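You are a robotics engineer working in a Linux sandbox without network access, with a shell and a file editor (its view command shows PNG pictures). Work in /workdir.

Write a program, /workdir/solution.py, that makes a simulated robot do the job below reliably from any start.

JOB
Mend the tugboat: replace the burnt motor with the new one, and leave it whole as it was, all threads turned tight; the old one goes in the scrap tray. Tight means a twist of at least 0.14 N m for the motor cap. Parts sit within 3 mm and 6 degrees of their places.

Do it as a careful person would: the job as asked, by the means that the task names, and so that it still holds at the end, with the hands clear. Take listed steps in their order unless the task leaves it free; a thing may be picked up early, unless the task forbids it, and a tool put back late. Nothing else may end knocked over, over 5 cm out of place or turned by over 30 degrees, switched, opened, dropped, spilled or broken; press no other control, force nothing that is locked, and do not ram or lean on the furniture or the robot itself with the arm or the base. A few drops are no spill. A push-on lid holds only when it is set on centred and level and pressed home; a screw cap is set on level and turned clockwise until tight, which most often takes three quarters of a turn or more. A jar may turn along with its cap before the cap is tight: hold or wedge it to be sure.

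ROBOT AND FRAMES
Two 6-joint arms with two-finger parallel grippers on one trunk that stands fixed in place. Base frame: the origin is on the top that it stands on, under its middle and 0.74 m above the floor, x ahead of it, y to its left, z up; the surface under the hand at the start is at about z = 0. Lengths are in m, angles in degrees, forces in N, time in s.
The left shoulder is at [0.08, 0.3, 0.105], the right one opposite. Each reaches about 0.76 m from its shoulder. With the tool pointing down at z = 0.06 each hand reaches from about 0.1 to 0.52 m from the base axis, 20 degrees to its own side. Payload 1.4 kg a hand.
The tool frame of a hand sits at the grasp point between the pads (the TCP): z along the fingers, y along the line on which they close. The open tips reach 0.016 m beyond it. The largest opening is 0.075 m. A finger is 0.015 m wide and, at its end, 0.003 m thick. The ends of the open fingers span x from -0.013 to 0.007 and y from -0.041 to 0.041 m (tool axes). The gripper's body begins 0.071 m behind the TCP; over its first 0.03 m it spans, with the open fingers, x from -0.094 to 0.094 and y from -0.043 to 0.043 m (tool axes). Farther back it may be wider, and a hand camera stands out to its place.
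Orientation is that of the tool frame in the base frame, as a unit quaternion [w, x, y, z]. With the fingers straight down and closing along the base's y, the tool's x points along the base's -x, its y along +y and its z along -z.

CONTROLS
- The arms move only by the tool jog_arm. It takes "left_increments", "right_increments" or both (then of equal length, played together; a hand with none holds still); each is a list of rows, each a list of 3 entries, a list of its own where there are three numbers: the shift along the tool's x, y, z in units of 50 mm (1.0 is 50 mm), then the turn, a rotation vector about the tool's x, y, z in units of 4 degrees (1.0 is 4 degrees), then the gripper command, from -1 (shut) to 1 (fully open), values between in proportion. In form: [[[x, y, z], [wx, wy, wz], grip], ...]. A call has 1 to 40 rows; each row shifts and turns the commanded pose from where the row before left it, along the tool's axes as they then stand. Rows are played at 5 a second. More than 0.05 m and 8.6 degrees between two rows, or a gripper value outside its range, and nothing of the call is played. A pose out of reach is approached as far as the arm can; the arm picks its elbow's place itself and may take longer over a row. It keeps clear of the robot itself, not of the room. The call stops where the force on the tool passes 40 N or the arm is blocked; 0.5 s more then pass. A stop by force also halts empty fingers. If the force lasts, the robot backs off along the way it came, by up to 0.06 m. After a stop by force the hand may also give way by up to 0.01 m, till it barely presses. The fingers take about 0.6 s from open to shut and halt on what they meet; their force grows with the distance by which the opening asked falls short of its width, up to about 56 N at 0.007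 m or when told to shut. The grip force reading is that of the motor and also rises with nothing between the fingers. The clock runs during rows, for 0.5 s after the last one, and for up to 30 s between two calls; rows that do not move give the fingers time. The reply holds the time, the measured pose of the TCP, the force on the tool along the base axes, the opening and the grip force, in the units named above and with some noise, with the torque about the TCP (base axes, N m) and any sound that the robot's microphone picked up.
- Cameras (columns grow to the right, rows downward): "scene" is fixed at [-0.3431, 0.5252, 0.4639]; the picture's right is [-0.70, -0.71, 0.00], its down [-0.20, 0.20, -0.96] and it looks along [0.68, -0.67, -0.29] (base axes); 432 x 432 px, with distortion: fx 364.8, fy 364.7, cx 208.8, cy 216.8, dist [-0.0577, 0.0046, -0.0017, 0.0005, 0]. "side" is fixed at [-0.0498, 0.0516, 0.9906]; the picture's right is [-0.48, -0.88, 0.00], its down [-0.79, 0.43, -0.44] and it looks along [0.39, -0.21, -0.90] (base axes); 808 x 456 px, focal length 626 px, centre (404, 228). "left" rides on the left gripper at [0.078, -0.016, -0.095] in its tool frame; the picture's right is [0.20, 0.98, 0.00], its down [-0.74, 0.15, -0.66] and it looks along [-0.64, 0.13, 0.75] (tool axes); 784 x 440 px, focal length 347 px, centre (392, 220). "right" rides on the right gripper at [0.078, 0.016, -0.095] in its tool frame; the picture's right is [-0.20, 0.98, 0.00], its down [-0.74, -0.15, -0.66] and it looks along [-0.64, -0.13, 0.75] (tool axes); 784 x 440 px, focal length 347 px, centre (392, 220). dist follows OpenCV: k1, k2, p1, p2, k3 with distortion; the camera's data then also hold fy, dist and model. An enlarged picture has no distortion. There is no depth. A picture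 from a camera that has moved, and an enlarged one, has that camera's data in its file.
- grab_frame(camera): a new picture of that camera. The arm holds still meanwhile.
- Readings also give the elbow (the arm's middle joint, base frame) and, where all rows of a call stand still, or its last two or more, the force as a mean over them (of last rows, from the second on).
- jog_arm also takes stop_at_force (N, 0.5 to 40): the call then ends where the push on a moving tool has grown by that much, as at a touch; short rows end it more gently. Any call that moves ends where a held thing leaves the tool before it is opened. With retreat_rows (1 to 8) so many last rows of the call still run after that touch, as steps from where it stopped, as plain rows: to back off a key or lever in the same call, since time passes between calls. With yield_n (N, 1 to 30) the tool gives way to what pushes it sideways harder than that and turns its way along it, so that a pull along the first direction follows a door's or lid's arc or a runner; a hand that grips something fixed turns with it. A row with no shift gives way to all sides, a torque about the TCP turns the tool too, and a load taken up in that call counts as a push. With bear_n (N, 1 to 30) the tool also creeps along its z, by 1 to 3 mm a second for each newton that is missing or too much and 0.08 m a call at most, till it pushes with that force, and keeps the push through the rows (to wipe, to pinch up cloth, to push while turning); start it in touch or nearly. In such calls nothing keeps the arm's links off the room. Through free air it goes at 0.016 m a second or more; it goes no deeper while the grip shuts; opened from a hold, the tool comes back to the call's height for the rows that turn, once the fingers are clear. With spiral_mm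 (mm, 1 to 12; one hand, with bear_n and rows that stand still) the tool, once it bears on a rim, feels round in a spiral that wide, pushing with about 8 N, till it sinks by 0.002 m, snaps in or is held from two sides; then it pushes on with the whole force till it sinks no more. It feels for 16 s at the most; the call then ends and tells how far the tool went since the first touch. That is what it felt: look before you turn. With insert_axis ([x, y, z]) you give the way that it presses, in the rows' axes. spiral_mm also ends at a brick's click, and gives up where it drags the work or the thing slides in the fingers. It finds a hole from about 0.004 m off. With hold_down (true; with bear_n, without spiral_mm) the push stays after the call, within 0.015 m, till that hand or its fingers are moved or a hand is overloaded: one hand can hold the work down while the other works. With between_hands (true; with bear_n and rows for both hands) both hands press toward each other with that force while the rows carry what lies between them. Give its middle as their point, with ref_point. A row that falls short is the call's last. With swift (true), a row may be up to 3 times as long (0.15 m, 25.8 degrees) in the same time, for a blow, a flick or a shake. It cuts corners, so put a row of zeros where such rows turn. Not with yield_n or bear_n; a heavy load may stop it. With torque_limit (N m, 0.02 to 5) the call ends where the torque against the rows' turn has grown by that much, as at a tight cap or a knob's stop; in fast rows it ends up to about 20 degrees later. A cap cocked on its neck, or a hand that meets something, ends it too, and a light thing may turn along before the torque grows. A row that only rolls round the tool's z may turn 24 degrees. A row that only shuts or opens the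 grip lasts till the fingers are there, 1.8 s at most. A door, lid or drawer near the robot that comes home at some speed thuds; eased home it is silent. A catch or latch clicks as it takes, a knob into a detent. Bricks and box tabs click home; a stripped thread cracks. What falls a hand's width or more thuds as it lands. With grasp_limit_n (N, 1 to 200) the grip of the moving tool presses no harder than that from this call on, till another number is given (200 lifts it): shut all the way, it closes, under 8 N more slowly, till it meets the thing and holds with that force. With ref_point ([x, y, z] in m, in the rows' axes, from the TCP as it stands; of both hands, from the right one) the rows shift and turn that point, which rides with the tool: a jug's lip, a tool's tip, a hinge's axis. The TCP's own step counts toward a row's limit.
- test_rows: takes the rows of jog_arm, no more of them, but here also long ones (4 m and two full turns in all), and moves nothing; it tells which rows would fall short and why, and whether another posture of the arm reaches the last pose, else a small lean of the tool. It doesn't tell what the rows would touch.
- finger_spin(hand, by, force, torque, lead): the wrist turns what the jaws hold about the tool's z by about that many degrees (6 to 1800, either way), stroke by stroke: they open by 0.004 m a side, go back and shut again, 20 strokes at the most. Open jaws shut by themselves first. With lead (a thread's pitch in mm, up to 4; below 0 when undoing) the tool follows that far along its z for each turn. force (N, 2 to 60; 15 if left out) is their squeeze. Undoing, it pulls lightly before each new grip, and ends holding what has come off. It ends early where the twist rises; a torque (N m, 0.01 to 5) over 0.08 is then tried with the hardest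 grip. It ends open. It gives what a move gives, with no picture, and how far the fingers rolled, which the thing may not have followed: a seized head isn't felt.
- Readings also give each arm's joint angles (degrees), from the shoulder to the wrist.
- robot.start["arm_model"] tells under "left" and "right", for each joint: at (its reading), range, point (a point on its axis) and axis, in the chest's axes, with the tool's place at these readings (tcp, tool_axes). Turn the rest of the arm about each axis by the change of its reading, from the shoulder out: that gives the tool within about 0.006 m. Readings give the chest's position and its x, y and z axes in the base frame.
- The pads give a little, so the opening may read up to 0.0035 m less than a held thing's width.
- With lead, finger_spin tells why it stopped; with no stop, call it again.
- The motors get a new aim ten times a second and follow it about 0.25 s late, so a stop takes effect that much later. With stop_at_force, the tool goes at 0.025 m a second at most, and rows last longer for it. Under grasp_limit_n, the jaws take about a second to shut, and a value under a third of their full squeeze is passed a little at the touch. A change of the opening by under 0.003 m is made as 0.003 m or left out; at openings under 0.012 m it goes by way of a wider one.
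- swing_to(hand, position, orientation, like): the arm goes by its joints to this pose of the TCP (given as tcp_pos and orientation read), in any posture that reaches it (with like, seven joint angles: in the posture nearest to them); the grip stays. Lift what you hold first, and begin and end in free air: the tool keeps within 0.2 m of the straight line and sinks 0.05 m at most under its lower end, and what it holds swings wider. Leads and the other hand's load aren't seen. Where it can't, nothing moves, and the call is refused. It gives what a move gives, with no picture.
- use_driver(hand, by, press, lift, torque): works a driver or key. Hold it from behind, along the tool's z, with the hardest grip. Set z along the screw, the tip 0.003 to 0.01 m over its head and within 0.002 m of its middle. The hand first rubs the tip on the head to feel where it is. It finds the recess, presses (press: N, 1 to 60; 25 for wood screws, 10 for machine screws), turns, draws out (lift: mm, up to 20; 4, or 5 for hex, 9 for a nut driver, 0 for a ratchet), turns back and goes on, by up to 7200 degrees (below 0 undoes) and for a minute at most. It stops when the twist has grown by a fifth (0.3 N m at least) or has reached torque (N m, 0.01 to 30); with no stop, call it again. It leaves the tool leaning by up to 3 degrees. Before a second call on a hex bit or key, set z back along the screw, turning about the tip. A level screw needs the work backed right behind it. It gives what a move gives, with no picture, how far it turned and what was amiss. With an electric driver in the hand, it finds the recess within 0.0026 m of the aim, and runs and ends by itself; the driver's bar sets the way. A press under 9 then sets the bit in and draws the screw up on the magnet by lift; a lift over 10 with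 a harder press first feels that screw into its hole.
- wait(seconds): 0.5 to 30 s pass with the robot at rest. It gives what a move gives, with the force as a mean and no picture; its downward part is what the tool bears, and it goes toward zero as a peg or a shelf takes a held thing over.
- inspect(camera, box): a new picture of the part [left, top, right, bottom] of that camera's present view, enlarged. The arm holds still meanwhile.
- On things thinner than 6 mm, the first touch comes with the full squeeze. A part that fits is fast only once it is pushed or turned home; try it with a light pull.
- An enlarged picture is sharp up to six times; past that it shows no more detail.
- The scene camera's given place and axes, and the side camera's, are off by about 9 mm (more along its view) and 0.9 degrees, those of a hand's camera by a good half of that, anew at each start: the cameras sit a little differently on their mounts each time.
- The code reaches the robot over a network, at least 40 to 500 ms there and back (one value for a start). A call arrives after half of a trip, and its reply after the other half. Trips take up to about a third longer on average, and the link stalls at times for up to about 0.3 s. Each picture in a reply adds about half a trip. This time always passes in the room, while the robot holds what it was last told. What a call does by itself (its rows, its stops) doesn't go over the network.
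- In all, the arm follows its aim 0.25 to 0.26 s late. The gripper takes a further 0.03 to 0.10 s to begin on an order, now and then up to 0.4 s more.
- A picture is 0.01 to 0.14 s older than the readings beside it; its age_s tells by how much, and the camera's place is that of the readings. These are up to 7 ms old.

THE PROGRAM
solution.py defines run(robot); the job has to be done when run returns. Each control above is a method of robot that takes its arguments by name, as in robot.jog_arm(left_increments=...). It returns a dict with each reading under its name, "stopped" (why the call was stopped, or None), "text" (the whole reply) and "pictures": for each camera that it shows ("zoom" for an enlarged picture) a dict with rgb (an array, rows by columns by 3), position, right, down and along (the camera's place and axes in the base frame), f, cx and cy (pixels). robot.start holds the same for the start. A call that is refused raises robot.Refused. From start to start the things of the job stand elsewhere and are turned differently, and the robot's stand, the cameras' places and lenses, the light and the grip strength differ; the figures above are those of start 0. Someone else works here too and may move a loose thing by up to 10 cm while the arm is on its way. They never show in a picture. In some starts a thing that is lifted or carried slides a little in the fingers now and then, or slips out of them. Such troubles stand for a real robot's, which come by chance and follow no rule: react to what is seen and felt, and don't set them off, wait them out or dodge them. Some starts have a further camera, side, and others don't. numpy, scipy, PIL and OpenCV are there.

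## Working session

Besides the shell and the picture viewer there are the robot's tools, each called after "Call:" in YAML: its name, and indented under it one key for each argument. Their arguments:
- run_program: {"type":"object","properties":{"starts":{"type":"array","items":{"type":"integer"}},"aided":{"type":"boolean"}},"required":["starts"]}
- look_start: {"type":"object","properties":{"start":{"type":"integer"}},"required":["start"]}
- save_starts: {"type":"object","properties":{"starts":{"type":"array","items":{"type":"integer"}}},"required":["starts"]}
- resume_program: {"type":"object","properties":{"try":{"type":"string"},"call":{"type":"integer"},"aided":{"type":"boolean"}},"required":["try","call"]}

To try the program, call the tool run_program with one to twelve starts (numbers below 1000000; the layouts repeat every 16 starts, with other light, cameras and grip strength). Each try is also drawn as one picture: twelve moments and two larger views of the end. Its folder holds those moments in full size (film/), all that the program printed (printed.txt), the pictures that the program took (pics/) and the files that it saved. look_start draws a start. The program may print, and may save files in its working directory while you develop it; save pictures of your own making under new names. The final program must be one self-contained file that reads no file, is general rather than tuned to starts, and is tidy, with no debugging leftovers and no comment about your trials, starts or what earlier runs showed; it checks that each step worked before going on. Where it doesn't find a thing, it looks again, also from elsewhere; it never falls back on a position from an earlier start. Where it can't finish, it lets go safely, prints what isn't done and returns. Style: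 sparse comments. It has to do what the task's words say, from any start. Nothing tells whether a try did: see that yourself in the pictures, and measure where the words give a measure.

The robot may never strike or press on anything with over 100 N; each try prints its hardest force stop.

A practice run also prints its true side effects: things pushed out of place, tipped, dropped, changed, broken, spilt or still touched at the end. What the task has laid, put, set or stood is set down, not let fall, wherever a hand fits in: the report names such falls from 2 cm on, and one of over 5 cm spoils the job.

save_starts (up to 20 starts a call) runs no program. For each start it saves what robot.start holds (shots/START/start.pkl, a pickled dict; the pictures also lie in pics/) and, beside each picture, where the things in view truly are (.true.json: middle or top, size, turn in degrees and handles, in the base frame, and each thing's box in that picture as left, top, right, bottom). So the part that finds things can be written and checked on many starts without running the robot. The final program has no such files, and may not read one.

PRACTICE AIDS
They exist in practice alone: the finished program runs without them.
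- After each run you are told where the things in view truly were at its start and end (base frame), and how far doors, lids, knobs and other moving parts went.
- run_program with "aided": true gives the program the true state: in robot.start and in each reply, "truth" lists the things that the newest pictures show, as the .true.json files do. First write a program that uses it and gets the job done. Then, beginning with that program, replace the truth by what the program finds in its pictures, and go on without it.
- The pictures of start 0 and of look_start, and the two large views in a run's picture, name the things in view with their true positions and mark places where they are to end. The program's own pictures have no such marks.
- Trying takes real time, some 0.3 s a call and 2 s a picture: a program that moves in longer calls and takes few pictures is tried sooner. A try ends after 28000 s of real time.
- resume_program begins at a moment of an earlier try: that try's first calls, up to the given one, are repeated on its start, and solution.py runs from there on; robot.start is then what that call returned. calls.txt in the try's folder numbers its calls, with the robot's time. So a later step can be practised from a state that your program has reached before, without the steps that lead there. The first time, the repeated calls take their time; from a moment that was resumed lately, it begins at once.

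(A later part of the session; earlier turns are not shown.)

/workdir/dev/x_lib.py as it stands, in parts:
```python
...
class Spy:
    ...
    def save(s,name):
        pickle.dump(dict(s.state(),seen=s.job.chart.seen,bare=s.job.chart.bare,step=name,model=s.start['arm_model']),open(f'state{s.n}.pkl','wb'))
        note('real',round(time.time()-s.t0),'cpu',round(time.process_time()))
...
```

Call:
run_program:
  starts: [257,259,260,261,262,263,264,265,266,267,268,274]

```text
start 257: the program ran to its end; ended at 776 s after 439 calls; force stops 0; side effects: none; picture: runs/082_start257/film.png
truly, at the start (base frame, m): new motor middle [0.138, -0.001, 0.012], turned -52.0 degrees; boat cabin middle [0.297, -0.11, 0.08], turned -90.0 degrees; scrap tray top [0.194, -0.107, 0.004], turned 93.0 degrees; push pin middle [0.357, 0.281, 0.017], turned -90.0 degrees; push pin middle [0.357, 0.335, 0.017], turned -90.0 degrees; drive link middle [0.324, 0.282, 0.017], turned -90.0 degrees; link stand middle [0.337, 0.308, 0.009], turned -90.0 degrees; drive link middle [0.324, 0.336, 0.017], turned -90.0 degrees; drive motor middle [0.244, 0.28, 0.008], turned -94.0 degrees; drive motor middle [0.244, 0.34, 0.008], turned -84.0 degrees; leaflet middle [0.531, 0.48, 0.133], turned -90.0 degrees; drive cover middle [0.167, 0.33, 0.006], turned -94.0 degrees; drive cover middle [0.167, 0.24, 0.006], turned -87.0 degrees; scrap tray middle [0.194, -0.107, 0.011], turned 93.0 degrees; leaflet middle [0.516, -0.015, 0.133], turned -92.0 degrees; motor stand middle [0.177, 0.05, 0.006], turned -90.0 degrees
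truly, at the end (base frame, m): new motor middle [0.297, -0.11, 0.063], turned 34.0 degrees; motor cap middle [0.297, -0.11, 0.071], turned -23.0 degrees; boat cabin middle [0.297, -0.11, 0.08], turned -90.0 degrees; burnt motor middle [0.194, -0.103, 0.022], turned -12.0 degrees; scrap tray top [0.194, -0.107, 0.004], turned 93.0 degrees; drive motor middle [0.244, 0.28, 0.008], turned -94.0 degrees; drive motor middle [0.244, 0.34, 0.008], turned -84.0 degrees; drive cover middle [0.167, 0.33, 0.006], turned -94.0 degrees; drive cover middle [0.167, 0.24, 0.006], turned -87.0 degrees; drive link middle [0.324, 0.282, 0.017], turned -90.0 degrees; drive link middle [0.324, 0.336, 0.017], turned -90.0 degrees; push pin middle [0.357, 0.335, 0.017], turned -90.0 degrees; link stand middle [0.337, 0.308, 0.009], turned -90.0 degrees; scrap tray middle [0.194, -0.107, 0.011], turned 93.0 degrees; motor stand middle [0.177, 0.05, 0.006], turned -90.0 degrees; leaflet middle [0.531, 0.48, 0.133], turned -90.0 degrees
The tugboat is mended.

start 259: the program ran to its end; ended at 716 s after 409 calls; force stops 0; side effects: none; picture: runs/082_start259/film.png
truly, at the start (base frame, m): new motor middle [0.328, 0.027, 0.018], turned -168.0 degrees; boat cabin middle [0.397, 0.09, 0.08], turned -90.0 degrees; scrap tray top [0.327, -0.095, 0.004], turned -90.0 degrees; motor stand middle [0.277, 0.25, 0.006], turned -90.0 degrees; drive link middle [0.424, 0.482, 0.017], turned -90.0 degrees; push pin middle [0.457, 0.481, 0.017], turned -90.0 degrees; drive motor middle [0.344, 0.48, 0.008], turned -94.0 degrees; scrap tray middle [0.327, -0.095, 0.011], turned -90.0 degrees; link stand middle [0.437, 0.508, 0.009], turned -90.0 degrees; drive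 link middle [0.424, 0.536, 0.017], turned -90.0 degrees; push pin middle [0.457, 0.535, 0.017], turned -90.0 degrees; drive motor middle [0.344, 0.54, 0.008], turned -84.0 degrees; drive cover middle [0.267, 0.53, 0.006], turned -94.0 degrees; leaflet middle [0.599, 0.0, 0.133], turned -92.0 degrees; leaflet middle [0.631, 0.68, 0.133], turned -90.0 degrees
truly, at the end (base frame, m): new motor middle [0.397, 0.09, 0.063], turned -168.0 degrees; boat cabin middle [0.397, 0.09, 0.08], turned -90.0 degrees; burnt motor middle [0.333, -0.096, 0.022], turned -149.0 degrees; scrap tray top [0.327, -0.095, 0.004], turned -90.0 degrees; motor stand middle [0.277, 0.25, 0.006], turned -90.0 degrees; drive cover middle [0.267, 0.53, 0.006], turned -94.0 degrees; scrap tray middle [0.327, -0.095, 0.011], turned -90.0 degrees; drive motor middle [0.344, 0.54, 0.008], turned -84.0 degrees; link stand middle [0.437, 0.508, 0.009], turned -90.0 degrees; drive link middle [0.424, 0.536, 0.017], turned -90.0 degrees
Trying again: the cabin is not where it was.
The tugboat is mended.

start 260: the program ran to its end; ended at 981 s after 508 calls; force stops 0; side effects: none; picture: runs/082_start260/film.png
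truly, at the start (base frame, m): new motor middle [0.169, 0.207, 0.018], turned 82.0 degrees; boat cabin middle [0.397, -0.01, 0.08], turned -90.0 degrees; scrap tray top [0.327, -0.195, 0.004], turned -90.0 degrees; drive link middle [0.424, 0.382, 0.017], turned -90.0 degrees; push pin middle [0.457, 0.381, 0.017], turned -90.0 degrees; drive motor middle [0.344, 0.38, 0.008], turned -94.0 degrees; link stand middle [0.437, 0.408, 0.009], turned -90.0 degrees; scrap tray middle [0.327, -0.195, 0.011], turned -90.0 degrees; drive cover middle [0.267, 0.34, 0.006], turned -87.0 degrees; drive link middle [0.424, 0.436, 0.017], turned -90.0 degrees; push pin middle [0.457, 0.435, 0.017], turned -90.0 degrees; drive motor middle [0.344, 0.44, 0.008], turned -84.0 degrees; motor stand middle [0.277, 0.15, 0.006], turned -90.0 degrees; drive cover middle [0.267, 0.43, 0.006], turned -94.0 degrees; leaflet middle [0.611, 0.058, 0.133], turned -88.0 degrees; leaflet middle [0.631, 0.58, 0.133], turned -90.0 degrees
truly, at the end (base frame, m): new motor middle [0.397, -0.01, 0.063], turned 171.0 degrees; motor cap middle [0.397, -0.01, 0.071], turned -96.0 degrees; boat cabin middle [0.397, -0.01, 0.08], turned -90.0 degrees; burnt motor middle [0.33, -0.196, 0.022], turned -135.0 degrees; scrap tray top [0.327, -0.195, 0.004], turned -90.0 degrees; drive cover middle [0.267, 0.34, 0.006], turned -87.0 degrees; drive cover middle [0.267, 0.43, 0.006], turned -94.0 degrees; scrap tray middle [0.327, -0.195, 0.011], turned -90.0 degrees; drive motor middle [0.344, 0.38, 0.008], turned -94.0 degrees; motor stand middle [0.277, 0.15, 0.006], turned -90.0 degrees; drive motor middle [0.344, 0.44, 0.008], turned -84.0 degrees; drive link middle [0.424, 0.382, 0.017], turned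 -90.0 degrees; drive link middle [0.424, 0.436, 0.017], turned -90.0 degrees; push pin middle [0.457, 0.381, 0.017], turned -90.0 degrees; link stand middle [0.437, 0.408, 0.009], turned -90.0 degrees
The tugboat is mended.

start 261: the program ran to its end; ended at 766 s after 431 calls; force stops 0; side effects: none; picture: runs/082_start261/film.png
truly, at the start (base frame, m): new motor middle [0.116, 0.103, 0.018], turned 30.0 degrees; boat cabin middle [0.347, 0.04, 0.08], turned -90.0 degrees; scrap tray top [0.277, -0.145, 0.004], turned -90.0 degrees; push pin middle [0.407, 0.431, 0.017], turned -90.0 degrees; drive link middle [0.374, 0.432, 0.017], turned -90.0 degrees; link stand middle [0.387, 0.458, 0.009], turned -90.0 degrees; drive motor middle [0.294, 0.43, 0.008], turned -94.0 degrees; push pin middle [0.407, 0.485, 0.017], turned -90.0 degrees; leaflet middle [0.536, 0.119, 0.133], turned -81.0 degrees; drive link middle [0.374, 0.486, 0.017], turned -90.0 degrees; scrap tray middle [0.277, -0.145, 0.011], turned -90.0 degrees; motor stand middle [0.227, 0.2, 0.006], turned -90.0 degrees; drive cover middle [0.217, 0.39, 0.006], turned -87.0 degrees; drive motor middle [0.294, 0.49, 0.008], turned -84.0 degrees; drive cover middle [0.217, 0.48, 0.006], turned -94.0 degrees; leaflet middle [0.581, 0.63, 0.133], turned -90.0 degrees
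truly, at the end (base frame, m): new motor middle [0.347, 0.04, 0.063], turned 80.0 degrees; motor cap middle [0.347, 0.04, 0.071], turned -86.0 degrees; boat cabin middle [0.347, 0.04, 0.08], turned -90.0 degrees; burnt motor middle [0.286, -0.143, 0.022], turned -150.0 degrees; scrap tray top [0.277, -0.145, 0.004], turned -90.0 degrees; drive cover middle [0.217, 0.39, 0.006], turned -87.0 degrees; motor stand middle [0.227, 0.2, 0.006], turned -90.0 degrees; drive motor middle [0.294, 0.43, 0.008], turned -94.0 degrees; scrap tray middle [0.277, -0.145, 0.011], turned -90.0 degrees; drive cover middle [0.217, 0.48, 0.006], turned -94.0 degrees; drive motor middle [0.294, 0.49, 0.008], turned -84.0 degrees; link stand middle [0.387, 0.458, 0.009], turned -90.0 degrees; leaflet middle [0.536, 0.119, 0.133], turned -81.0 degrees
The tugboat is mended.

start 262: the program ran to its end; ended at 686 s after 397 calls; force stops 0; side effects: none; picture: runs/082_start262/film.png
truly, at the start (base frame, m): new motor middle [0.307, 0.181, 0.018], turned 24.0 degrees; boat cabin middle [0.297, -0.01, 0.08], turned -90.0 degrees; scrap tray top [0.227, -0.195, 0.004], turned -90.0 degrees; push pin middle [0.357, 0.381, 0.017], turned -90.0 degrees; drive link middle [0.324, 0.382, 0.017], turned -90.0 degrees; scrap tray middle [0.227, -0.195, 0.011], turned -90.0 degrees; link stand middle [0.337, 0.408, 0.009], turned -90.0 degrees; push pin middle [0.357, 0.435, 0.017], turned -90.0 degrees; drive link middle [0.324, 0.436, 0.017], turned -90.0 degrees; drive motor middle [0.244, 0.38, 0.008], turned -94.0 degrees; leaflet middle [0.482, -0.136, 0.133], turned -100.0 degrees; drive motor middle [0.244, 0.44, 0.008], turned -84.0 degrees; drive cover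 middle [0.167, 0.34, 0.006], turned -87.0 degrees; motor stand middle [0.177, 0.15, 0.006], turned -90.0 degrees; drive cover middle [0.167, 0.43, 0.006], turned -94.0 degrees; leaflet middle [0.531, 0.58, 0.133], turned -90.0 degrees
truly, at the end (base frame, m): new motor middle [0.297, -0.01, 0.063], turned -52.0 degrees; motor cap middle [0.297, -0.01, 0.071], turned -52.0 degrees; boat cabin middle [0.297, -0.01, 0.08], turned -90.0 degrees; burnt motor middle [0.23, -0.197, 0.022], turned -135.0 degrees; scrap tray top [0.227, -0.195, 0.004], turned -90.0 degrees; drive cover middle [0.167, 0.34, 0.006], turned -87.0 degrees; drive motor middle [0.244, 0.38, 0.008], turned -94.0 degrees; scrap tray middle [0.227, -0.195, 0.011], turned -90.0 degrees; drive link middle [0.324, 0.382, 0.017], turned -90.0 degrees; drive cover middle [0.167, 0.43, 0.006], turned -94.0 degrees; drive motor middle [0.244, 0.44, 0.008], turned -84.0 degrees; push pin middle [0.357, 0.381, 0.017], turned -90.0 degrees; drive link middle [0.324, 0.436, 0.017], turned -90.0 degrees; link stand middle [0.337, 0.408, 0.009], turned -90.0 degrees; motor stand middle [0.177, 0.15, 0.006], turned -90.0 degrees; push pin middle [0.357, 0.435, 0.017], turned -90.0 degrees
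The tugboat is mended.

start 263: the program ran to its end; ended at 773 s after 462 calls; force stops 0; side effects: none; picture: runs/082_start263/film.png
truly, at the start (base frame, m): new motor middle [0.391, 0.028, 0.012], turned 91.0 degrees; boat cabin middle [0.297, 0.04, 0.08], turned -90.0 degrees; scrap tray top [0.227, -0.145, 0.004], turned -90.0 degrees; push pin middle [0.357, 0.431, 0.017], turned -90.0 degrees; drive link middle [0.324, 0.432, 0.017], turned -90.0 degrees; link stand middle [0.337, 0.458, 0.009], turned -90.0 degrees; push pin middle [0.357, 0.485, 0.017], turned -90.0 degrees; scrap tray middle [0.227, -0.145, 0.011], turned -90.0 degrees; leaflet middle [0.508, 0.057, 0.133], turned -94.0 degrees; motor stand middle [0.177, 0.2, 0.006], turned -90.0 degrees; drive motor middle [0.244, 0.49, 0.008], turned -84.0 degrees; drive cover middle [0.167, 0.48, 0.006], turned -94.0 degrees; leaflet middle [0.531, 0.63, 0.133], turned -90.0 degrees
truly, at the end (base frame, m): new motor middle [0.297, 0.04, 0.063], turned -173.0 degrees; motor cap middle [0.297, 0.04, 0.071], turned -21.0 degrees; boat cabin middle [0.297, 0.04, 0.08], turned -90.0 degrees; scrap tray top [0.227, -0.145, 0.004], turned -90.0 degrees; motor stand middle [0.177, 0.2, 0.006], turned -90.0 degrees; drive link middle [0.324, 0.432, 0.017], turned -90.0 degrees; scrap tray middle [0.227, -0.145, 0.011], turned -90.0 degrees; drive cover middle [0.167, 0.48, 0.006], turned -94.0 degrees; drive motor middle [0.244, 0.49, 0.008], turned -84.0 degrees; link stand middle [0.337, 0.458, 0.009], turned -90.0 degrees; leaflet middle [0.513, 0.057, 0.133], turned -93.0 degrees
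Trying again: the boat could not be made out.
The tugboat is mended.

start 264: the program ran to its end; ended at 778 s after 403 calls; force stops 0; side effects: none; picture: runs/082_start264/film.png
truly, at the start (base frame, m): new motor middle [0.082, 0.009, 0.018], turned 37.0 degrees; boat cabin middle [0.247, 0.04, 0.08], turned -90.0 degrees; scrap tray top [0.177, -0.145, 0.004], turned -90.0 degrees; push pin middle [0.307, 0.431, 0.017], turned -90.0 degrees; drive link middle [0.274, 0.432, 0.017], turned -90.0 degrees; link stand middle [0.287, 0.458, 0.009], turned -90.0 degrees; push pin middle [0.307, 0.485, 0.017], turned -90.0 degrees; drive link middle [0.274, 0.486, 0.017], turned -90.0 degrees; drive motor middle [0.194, 0.43, 0.008], turned -94.0 degrees; scrap tray middle [0.177, -0.145, 0.011], turned -90.0 degrees; leaflet middle [0.484, -0.01, 0.133], turned -87.0 degrees; drive motor middle [0.194, 0.49, 0.008], turned -84.0 degrees; motor stand middle [0.127, 0.2, 0.006], turned -90.0 degrees; drive cover middle [0.117, 0.39, 0.006], turned -87.0 degrees; leaflet middle [0.481, 0.63, 0.133], turned -90.0 degrees; drive cover middle [0.117, 0.48, 0.006], turned -94.0 degrees
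truly, at the end (base frame, m): new motor middle [0.247, 0.04, 0.063], turned 9.0 degrees; motor cap middle [0.247, 0.04, 0.071], turned -9.0 degrees; boat cabin middle [0.247, 0.04, 0.08], turned -90.0 degrees; burnt motor middle [0.175, -0.146, 0.022], turned -90.0 degrees; scrap tray top [0.177, -0.145, 0.004], turned -90.0 degrees; drive link middle [0.274, 0.432, 0.017], turned -90.0 degrees; drive motor middle [0.194, 0.43, 0.008], turned -94.0 degrees; drive cover middle [0.117, 0.39, 0.006], turned -87.0 degrees; push pin middle [0.307, 0.431, 0.017], turned -90.0 degrees; motor stand middle [0.127, 0.2, 0.006], turned -90.0 degrees; scrap tray middle [0.177, -0.145, 0.011], turned -90.0 degrees; link stand middle [0.287, 0.458, 0.009], turned -90.0 degrees; drive link middle [0.274, 0.486, 0.017], turned -90.0 degrees; drive motor middle [0.194, 0.49, 0.008], turned -84.0 degrees; push pin middle [0.307, 0.485, 0.017], turned -90.0 degrees; drive cover middle [0.117, 0.48, 0.006], turned -94.0 degrees
The tugboat is mended.

start 265: the program ran to its end; ended at 707 s after 426 calls; force stops 0; side effects: none; picture: runs/082_start265/film.png
truly, at the start (base frame, m): new motor middle [0.278, 0.133, 0.018], turned 121.0 degrees; boat cabin middle [0.347, 0.04, 0.08], turned -90.0 degrees; scrap tray top [0.277, -0.145, 0.004], turned -90.0 degrees; push pin middle [0.407, 0.431, 0.017], turned -90.0 degrees; drive link middle [0.374, 0.432, 0.017], turned -90.0 degrees; link stand middle [0.387, 0.458, 0.009], turned -90.0 degrees; drive motor middle [0.294, 0.43, 0.008], turned -94.0 degrees; push pin middle [0.407, 0.485, 0.017], turned -90.0 degrees; drive link middle [0.374, 0.486, 0.017], turned -90.0 degrees; motor stand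 middle [0.227, 0.2, 0.006], turned -90.0 degrees; scrap tray middle [0.277, -0.145, 0.011], turned -90.0 degrees; drive cover middle [0.217, 0.39, 0.006], turned -87.0 degrees; drive motor middle [0.294, 0.49, 0.008], turned -84.0 degrees; leaflet middle [0.554, 0.078, 0.133], turned -90.0 degrees; drive cover middle [0.217, 0.48, 0.006], turned -94.0 degrees; leaflet middle [0.581, 0.63, 0.133], turned -90.0 degrees
truly, at the end (base frame, m): new motor middle [0.347, 0.04, 0.063], turned 121.0 degrees; motor cap middle [0.347, 0.04, 0.071], turned -68.0 degrees; boat cabin middle [0.347, 0.04, 0.08], turned -90.0 degrees; burnt motor middle [0.284, -0.143, 0.022], turned -150.0 degrees; scrap tray top [0.277, -0.145, 0.004], turned -90.0 degrees; drive cover middle [0.217, 0.39, 0.006], turned -87.0 degrees; motor stand middle [0.227, 0.2, 0.006], turned -90.0 degrees; drive motor middle [0.294, 0.43, 0.008], turned -94.0 degrees; scrap tray middle [0.277, -0.145, 0.011], turned -90.0 degrees; drive cover middle [0.217, 0.48, 0.006], turned -94.0 degrees; drive link middle [0.374, 0.432, 0.017], turned -90.0 degrees; drive motor middle [0.294, 0.49, 0.008], turned -84.0 degrees; push pin middle [0.407, 0.431, 0.017], turned -90.0 degrees; drive link middle [0.374, 0.486, 0.017], turned -90.0 degrees; link stand middle [0.387, 0.458, 0.009], turned -90.0 degrees; push pin middle [0.407, 0.485, 0.017], turned -90.0 degrees
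The tugboat is mended.

start 266: the program ran to its end; ended at 768 s after 377 calls; force stops 0; side effects: none; picture: runs/082_start266/film.png
truly, at the start (base frame, m): new motor middle [0.355, 0.186, 0.012], turned 174.0 degrees; boat cabin middle [0.347, 0.04, 0.08], turned -90.0 degrees; scrap tray top [0.277, -0.145, 0.004], turned -90.0 degrees; push pin middle [0.407, 0.431, 0.017], turned -90.0 degrees; drive link middle [0.374, 0.432, 0.017], turned -90.0 degrees; link stand middle [0.387, 0.458, 0.009], turned -90.0 degrees; leaflet middle [0.53, 0.133, 0.133], turned -90.0 degrees; drive motor middle [0.294, 0.43, 0.008], turned -94.0 degrees; push pin middle [0.407, 0.485, 0.017], turned -90.0 degrees; drive link middle [0.374, 0.486, 0.017], turned -90.0 degrees; scrap tray middle [0.277, -0.145, 0.011], turned -90.0 degrees; motor stand middle [0.227, 0.2, 0.006], turned -90.0 degrees; drive cover middle [0.217, 0.39, 0.006], turned -87.0 degrees; drive motor middle [0.294, 0.49, 0.008], turned -84.0 degrees; drive cover middle [0.217, 0.48, 0.006], turned -94.0 degrees; leaflet middle [0.581, 0.63, 0.133], turned -90.0 degrees
truly, at the end (base frame, m): new motor middle [0.347, 0.04, 0.063], turned 95.0 degrees; motor cap middle [0.347, 0.04, 0.071], turned -69.0 degrees; boat cabin middle [0.347, 0.04, 0.08], turned -90.0 degrees; burnt motor middle [0.283, -0.143, 0.022], turned -149.0 degrees; scrap tray top [0.277, -0.145, 0.004], turned -90.0 degrees; drive cover middle [0.217, 0.39, 0.006], turned -87.0 degrees; motor stand middle [0.227, 0.2, 0.006], turned -90.0 degrees; drive motor middle [0.294, 0.43, 0.008], turned -94.0 degrees; scrap tray middle [0.277, -0.145, 0.011], turned -90.0 degrees; drive cover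 middle [0.217, 0.48, 0.006], turned -94.0 degrees; drive link middle [0.374, 0.432, 0.017], turned -90.0 degrees; drive motor middle [0.294, 0.49, 0.008], turned -84.0 degrees; push pin middle [0.407, 0.431, 0.017], turned -90.0 degrees; drive link middle [0.374, 0.486, 0.017], turned -90.0 degrees; link stand middle [0.387, 0.458, 0.009], turned -90.0 degrees; push pin middle [0.407, 0.485, 0.017], turned -90.0 degrees
The tugboat is mended.

start 267: the program ran to its end; ended at 935 s after 527 calls; force stops 0; side effects: none; picture: runs/082_start267/film.png
truly, at the start (base frame, m): new motor middle [0.375, 0.164, 0.018], turned -129.0 degrees; boat cabin middle [0.397, -0.01, 0.08], turned -90.0 degrees; scrap tray top [0.327, -0.195, 0.004], turned -90.0 degrees; drive link middle [0.424, 0.382, 0.017], turned -90.0 degrees; push pin middle [0.457, 0.381, 0.017], turned -90.0 degrees; drive motor middle [0.344, 0.38, 0.008], turned -94.0 degrees; link stand middle [0.437, 0.408, 0.009], turned -90.0 degrees; scrap tray middle [0.327, -0.195, 0.011], turned -90.0 degrees; drive link middle [0.424, 0.436, 0.017], turned -90.0 degrees; drive cover middle [0.267, 0.34, 0.006], turned -87.0 degrees; push pin middle [0.457, 0.435, 0.017], turned -90.0 degrees; drive motor middle [0.344, 0.44, 0.008], turned -84.0 degrees; motor stand middle [0.277, 0.15, 0.006], turned -90.0 degrees; drive cover middle [0.267, 0.43, 0.006], turned -94.0 degrees; leaflet middle [0.602, -0.085, 0.133], turned -91.0 degrees; leaflet middle [0.631, 0.58, 0.133], turned -90.0 degrees
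truly, at the end (base frame, m): new motor middle [0.397, -0.01, 0.063], turned -127.0 degrees; motor cap middle [0.397, -0.01, 0.071], turned -114.0 degrees; boat cabin middle [0.397, -0.01, 0.08], turned -90.0 degrees; burnt motor middle [0.336, -0.195, 0.022], turned -135.0 degrees; scrap tray top [0.328, -0.195, 0.004], turned -90.0 degrees; drive cover middle [0.267, 0.34, 0.006], turned -87.0 degrees; drive cover middle [0.267, 0.43, 0.006], turned -94.0 degrees; scrap tray middle [0.328, -0.195, 0.011], turned -90.0 degrees; drive motor middle [0.344, 0.38, 0.008], turned -94.0 degrees; motor stand middle [0.277, 0.15, 0.006], turned -90.0 degrees; drive motor middle [0.344, 0.44, 0.008], turned -84.0 degrees; drive link middle [0.424, 0.382, 0.017], turned -90.0 degrees; drive link middle [0.424, 0.436, 0.017], turned -90.0 degrees; push pin middle [0.457, 0.381, 0.017], turned -90.0 degrees; link stand middle [0.437, 0.408, 0.009], turned -90.0 degrees; push pin middle [0.457, 0.435, 0.017], turned -90.0 degrees
The tugboat is mended.

start 268: the program ran to its end; ended at 976 s after 564 calls; force stops 0; side effects: none; picture: runs/082_start268/film.png
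truly, at the start (base frame, m): new motor middle [0.215, 0.01, 0.018], turned 7.0 degrees; boat cabin middle [0.397, 0.09, 0.08], turned -90.0 degrees; scrap tray top [0.327, -0.095, 0.004], turned -90.0 degrees; motor stand middle [0.277, 0.25, 0.006], turned -90.0 degrees; drive link middle [0.424, 0.482, 0.017], turned -90.0 degrees; push pin middle [0.457, 0.481, 0.017], turned -90.0 degrees; drive motor middle [0.344, 0.48, 0.008], turned -94.0 degrees; drive cover middle [0.267, 0.44, 0.006], turned -87.0 degrees; scrap tray middle [0.327, -0.095, 0.011], turned -90.0 degrees; link stand middle [0.437, 0.508, 0.009], turned -90.0 degrees; drive link middle [0.424, 0.536, 0.017], turned -90.0 degrees; push pin middle [0.457, 0.535, 0.017], turned -90.0 degrees; leaflet middle [0.596, 0.045, 0.133], turned -95.0 degrees; leaflet middle [0.631, 0.68, 0.133], turned -90.0 degrees
truly, at the end (base frame, m): new motor middle [0.397, 0.09, 0.063], turned -38.0 degrees; motor cap middle [0.397, 0.09, 0.071], turned -5.0 degrees; boat cabin middle [0.397, 0.09, 0.08], turned -90.0 degrees; burnt motor middle [0.331, -0.096, 0.022], turned -150.0 degrees; scrap tray top [0.328, -0.095, 0.004], turned -90.0 degrees; motor stand middle [0.277, 0.25, 0.006], turned -90.0 degrees; drive cover middle [0.267, 0.44, 0.006], turned -87.0 degrees; drive motor middle [0.344, 0.48, 0.008], turned -94.0 degrees; scrap tray middle [0.328, -0.095, 0.011], turned -90.0 degrees; drive link middle [0.424, 0.482, 0.017], turned -90.0 degrees; link stand middle [0.437, 0.508, 0.009], turned -90.0 degrees
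The tugboat is mended.

start 274: the program ran to its end; ended at 740 s after 358 calls; force stops 0; side effects: none; picture: runs/082_start274/film.png
truly, at the start (base frame, m): new motor middle [0.073, 0.104, 0.018], turned 86.0 degrees; boat cabin middle [0.217, 0.132, 0.08], turned -45.0 degrees; leaflet middle [0.395, 0.235, 0.133], turned -57.0 degrees; scrap tray middle [0.298, -0.048, 0.011], turned -45.0 degrees
truly, at the end (base frame, m): new motor middle [0.217, 0.132, 0.063], turned 149.0 degrees; motor cap middle [0.217, 0.132, 0.071], turned -36.0 degrees; boat cabin middle [0.217, 0.132, 0.08], turned -45.0 degrees; burnt motor middle [0.297, -0.051, 0.022], turned -90.0 degrees; scrap tray top [0.298, -0.048, 0.004], turned -45.0 degrees; leaflet middle [0.395, 0.235, 0.133], turned -57.0 degrees; motor stand middle [0.019, 0.161, 0.006], turned -45.0 degrees; scrap tray middle [0.298, -0.048, 0.011], turned -45.0 degrees; push pin middle [-0.017, 0.451, 0.017], turned -45.0 degrees; drive link middle [-0.041, 0.428, 0.017], turned -45.0 degrees; link stand middle [-0.05, 0.456, 0.009], turned -45.0 degrees; drive motor middle [-0.096, 0.371, 0.008], turned -49.0 degrees; push pin middle [-0.055, 0.489, 0.017], turned -45.0 degrees; drive link middle [-0.079, 0.467, 0.017], turned -45.0 degrees; drive cover middle [-0.123, 0.287, 0.006], turned -42.0 degrees; drive motor middle [-0.138, 0.413, 0.008], turned -39.0 degrees
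The tugboat is mended.
```

```bash
cd /workdir; python3 - <<'E'
from PIL import Image
ims=[Image.open(f'runs/082_start{n}/film.png').convert('RGB') for n in (263,259)]
M=Image.new('RGB',(1280,1000+600))
M.paste(ims[0],(0,0)); M.paste(ims[1].crop((0,400,1280,1000)),(0,1000)); M.save('/tmp/m.png')
E
ls runs/082_start259/pics | grep png | tail -42 | tr '\n' ' '; cmp solution.py final_082.py && echo same
```

```text
334_left.png 335_zoom.png 337_left.png 338_zoom.png 352_left.png 353_zoom.png 367_left.png 368_zoom.png 370_left.png 371_zoom.png 373_left.png 374_zoom.png 376_left.png 377_zoom.png 391_left.png 392_zoom.png 400_left.png 401_zoom.png 404_left.png 409_left.png 410_zoom.png 413_left.png 415_left.png 417_left.png 419_left.png 422_left.png 424_left.png 425_left.png 427_left.png 428_left.png 430_left.png 431_left.png 434_left.png 435_left.png 437_left.png 438_left.png 440_left.png 441_left.png 443_left.png 444_left.png 452_left.png 453_left.png same
```

View /tmp/m.png

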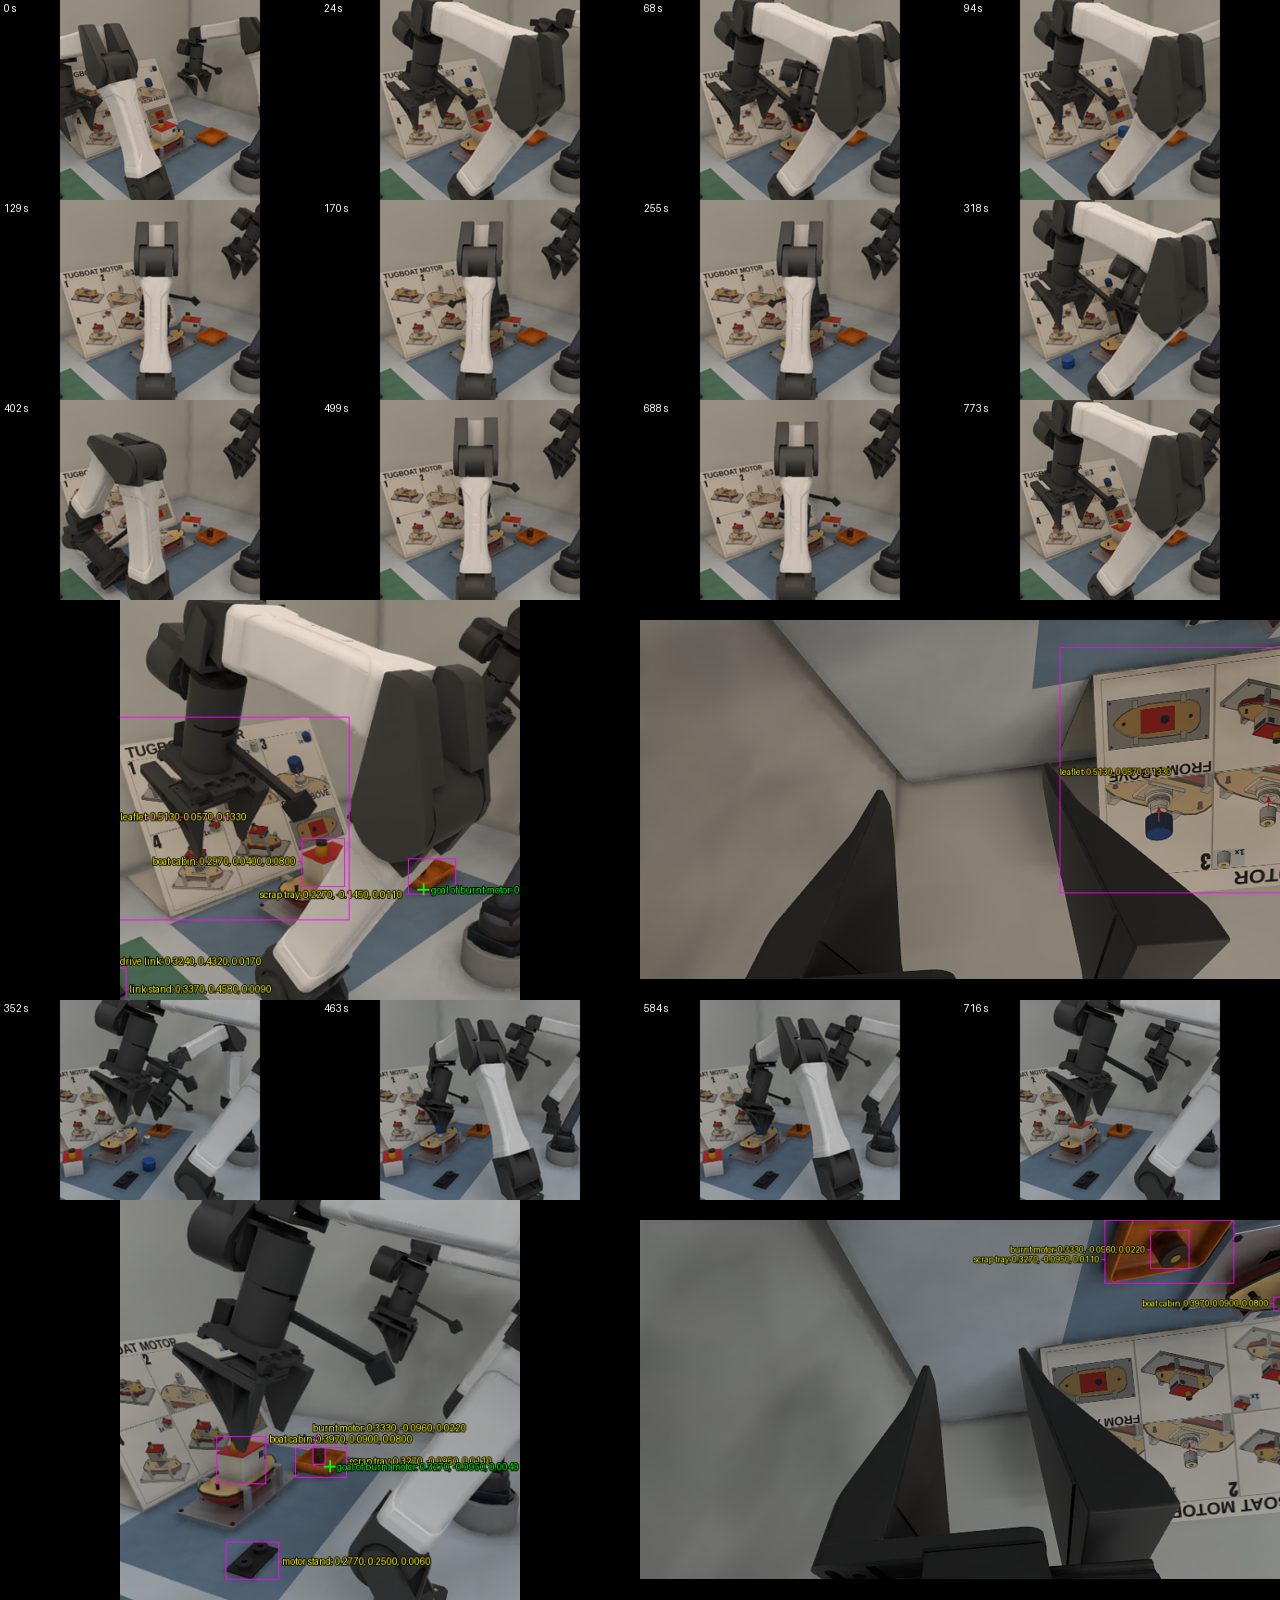

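```bash
cd /workdir; grep -nE "grab_frame|inspect" runs/082_start259/calls.txt | tail -28 | cut -d: -f2 | tr '\n' ';'; printf 'def run(robot):\n    robot.grab_frame(camera="left")\n' > solution.py
```

```text
348 625.7 s grab_frame;349 626.2 s inspect;357 641.4 s grab_frame;358 641.9 s inspect;361 647.7 s grab_frame;365 656.7 s grab_frame;366 657.6 s inspect;369 666.0 s grab_frame;371 668.2 s grab_frame;373 670.9 s grab_frame;375 673.0 s grab_frame;378 678.1 s grab_frame;380 683.6 s grab_frame;381 684.0 s grab_frame;383 686.3 s grab_frame;384 686.7 s grab_frame;386 689.1 s grab_frame;387 689.6 s grab_frame;389 691.9 s grab_frame;390 692.3 s grab_frame;392 694.2 s grab_frame;393 694.7 s grab_frame;395 696.8 s grab_frame;396 697.3 s grab_frame;398 698.9 s grab_frame;399 699.4 s grab_frame;407 709.4 s grab_frame;408 709.7 s grab_frame;
```

Call:
resume_program:
  try: "082_start259"
  call: 358

```text
start 259: the program ran to its end; ended at 642 s after 1 calls; force stops 0; side effects: none; picture: runs/083_start259/film.png
truly, at the start (base frame, m): new motor middle [0.328, 0.027, 0.018], turned -168.0 degrees; boat cabin middle [0.397, 0.09, 0.08], turned -90.0 degrees; scrap tray top [0.327, -0.095, 0.004], turned -90.0 degrees; motor stand middle [0.277, 0.25, 0.006], turned -90.0 degrees; drive link middle [0.424, 0.482, 0.017], turned -90.0 degrees; push pin middle [0.457, 0.481, 0.017], turned -90.0 degrees; drive motor middle [0.344, 0.48, 0.008], turned -94.0 degrees; scrap tray middle [0.327, -0.095, 0.011], turned -90.0 degrees; link stand middle [0.437, 0.508, 0.009], turned -90.0 degrees; drive link middle [0.424, 0.536, 0.017], turned -90.0 degrees; push pin middle [0.457, 0.535, 0.017], turned -90.0 degrees; drive motor middle [0.344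, 0.54, 0.008], turned -84.0 degrees; drive cover middle [0.267, 0.53, 0.006], turned -94.0 degrees; leaflet middle [0.599, 0.0, 0.133], turned -92.0 degrees; leaflet middle [0.631, 0.68, 0.133], turned -90.0 degrees
truly, at the end (base frame, m): new motor middle [0.397, 0.09, 0.063], turned -168.0 degrees; motor cap middle [0.397, 0.09, 0.071], turned 8.0 degrees; boat cabin middle [0.446, 0.27, 0.036], turned -45.0 degrees; burnt motor middle [0.333, -0.096, 0.022], turned -149.0 degrees; scrap tray top [0.327, -0.095, 0.004], turned -90.0 degrees; motor stand middle [0.277, 0.25, 0.006], turned -90.0 degrees; leaflet middle [0.599, 0.0, 0.133], turned -92.0 degrees; scrap tray middle [0.327, -0.095, 0.011], turned -90.0 degrees; link stand middle [0.437, 0.508, 0.009], turned -90.0 degrees; drive link middle [0.424, 0.536, 0.017], turned -90.0 degrees
```

```bash
cd /workdir; cp final_082.py solution.py; cmp solution.py runs/082_start274/solution.py && echo "final restored"; wc -l solution.py
```

```text
final restored
1596 solution.py
```

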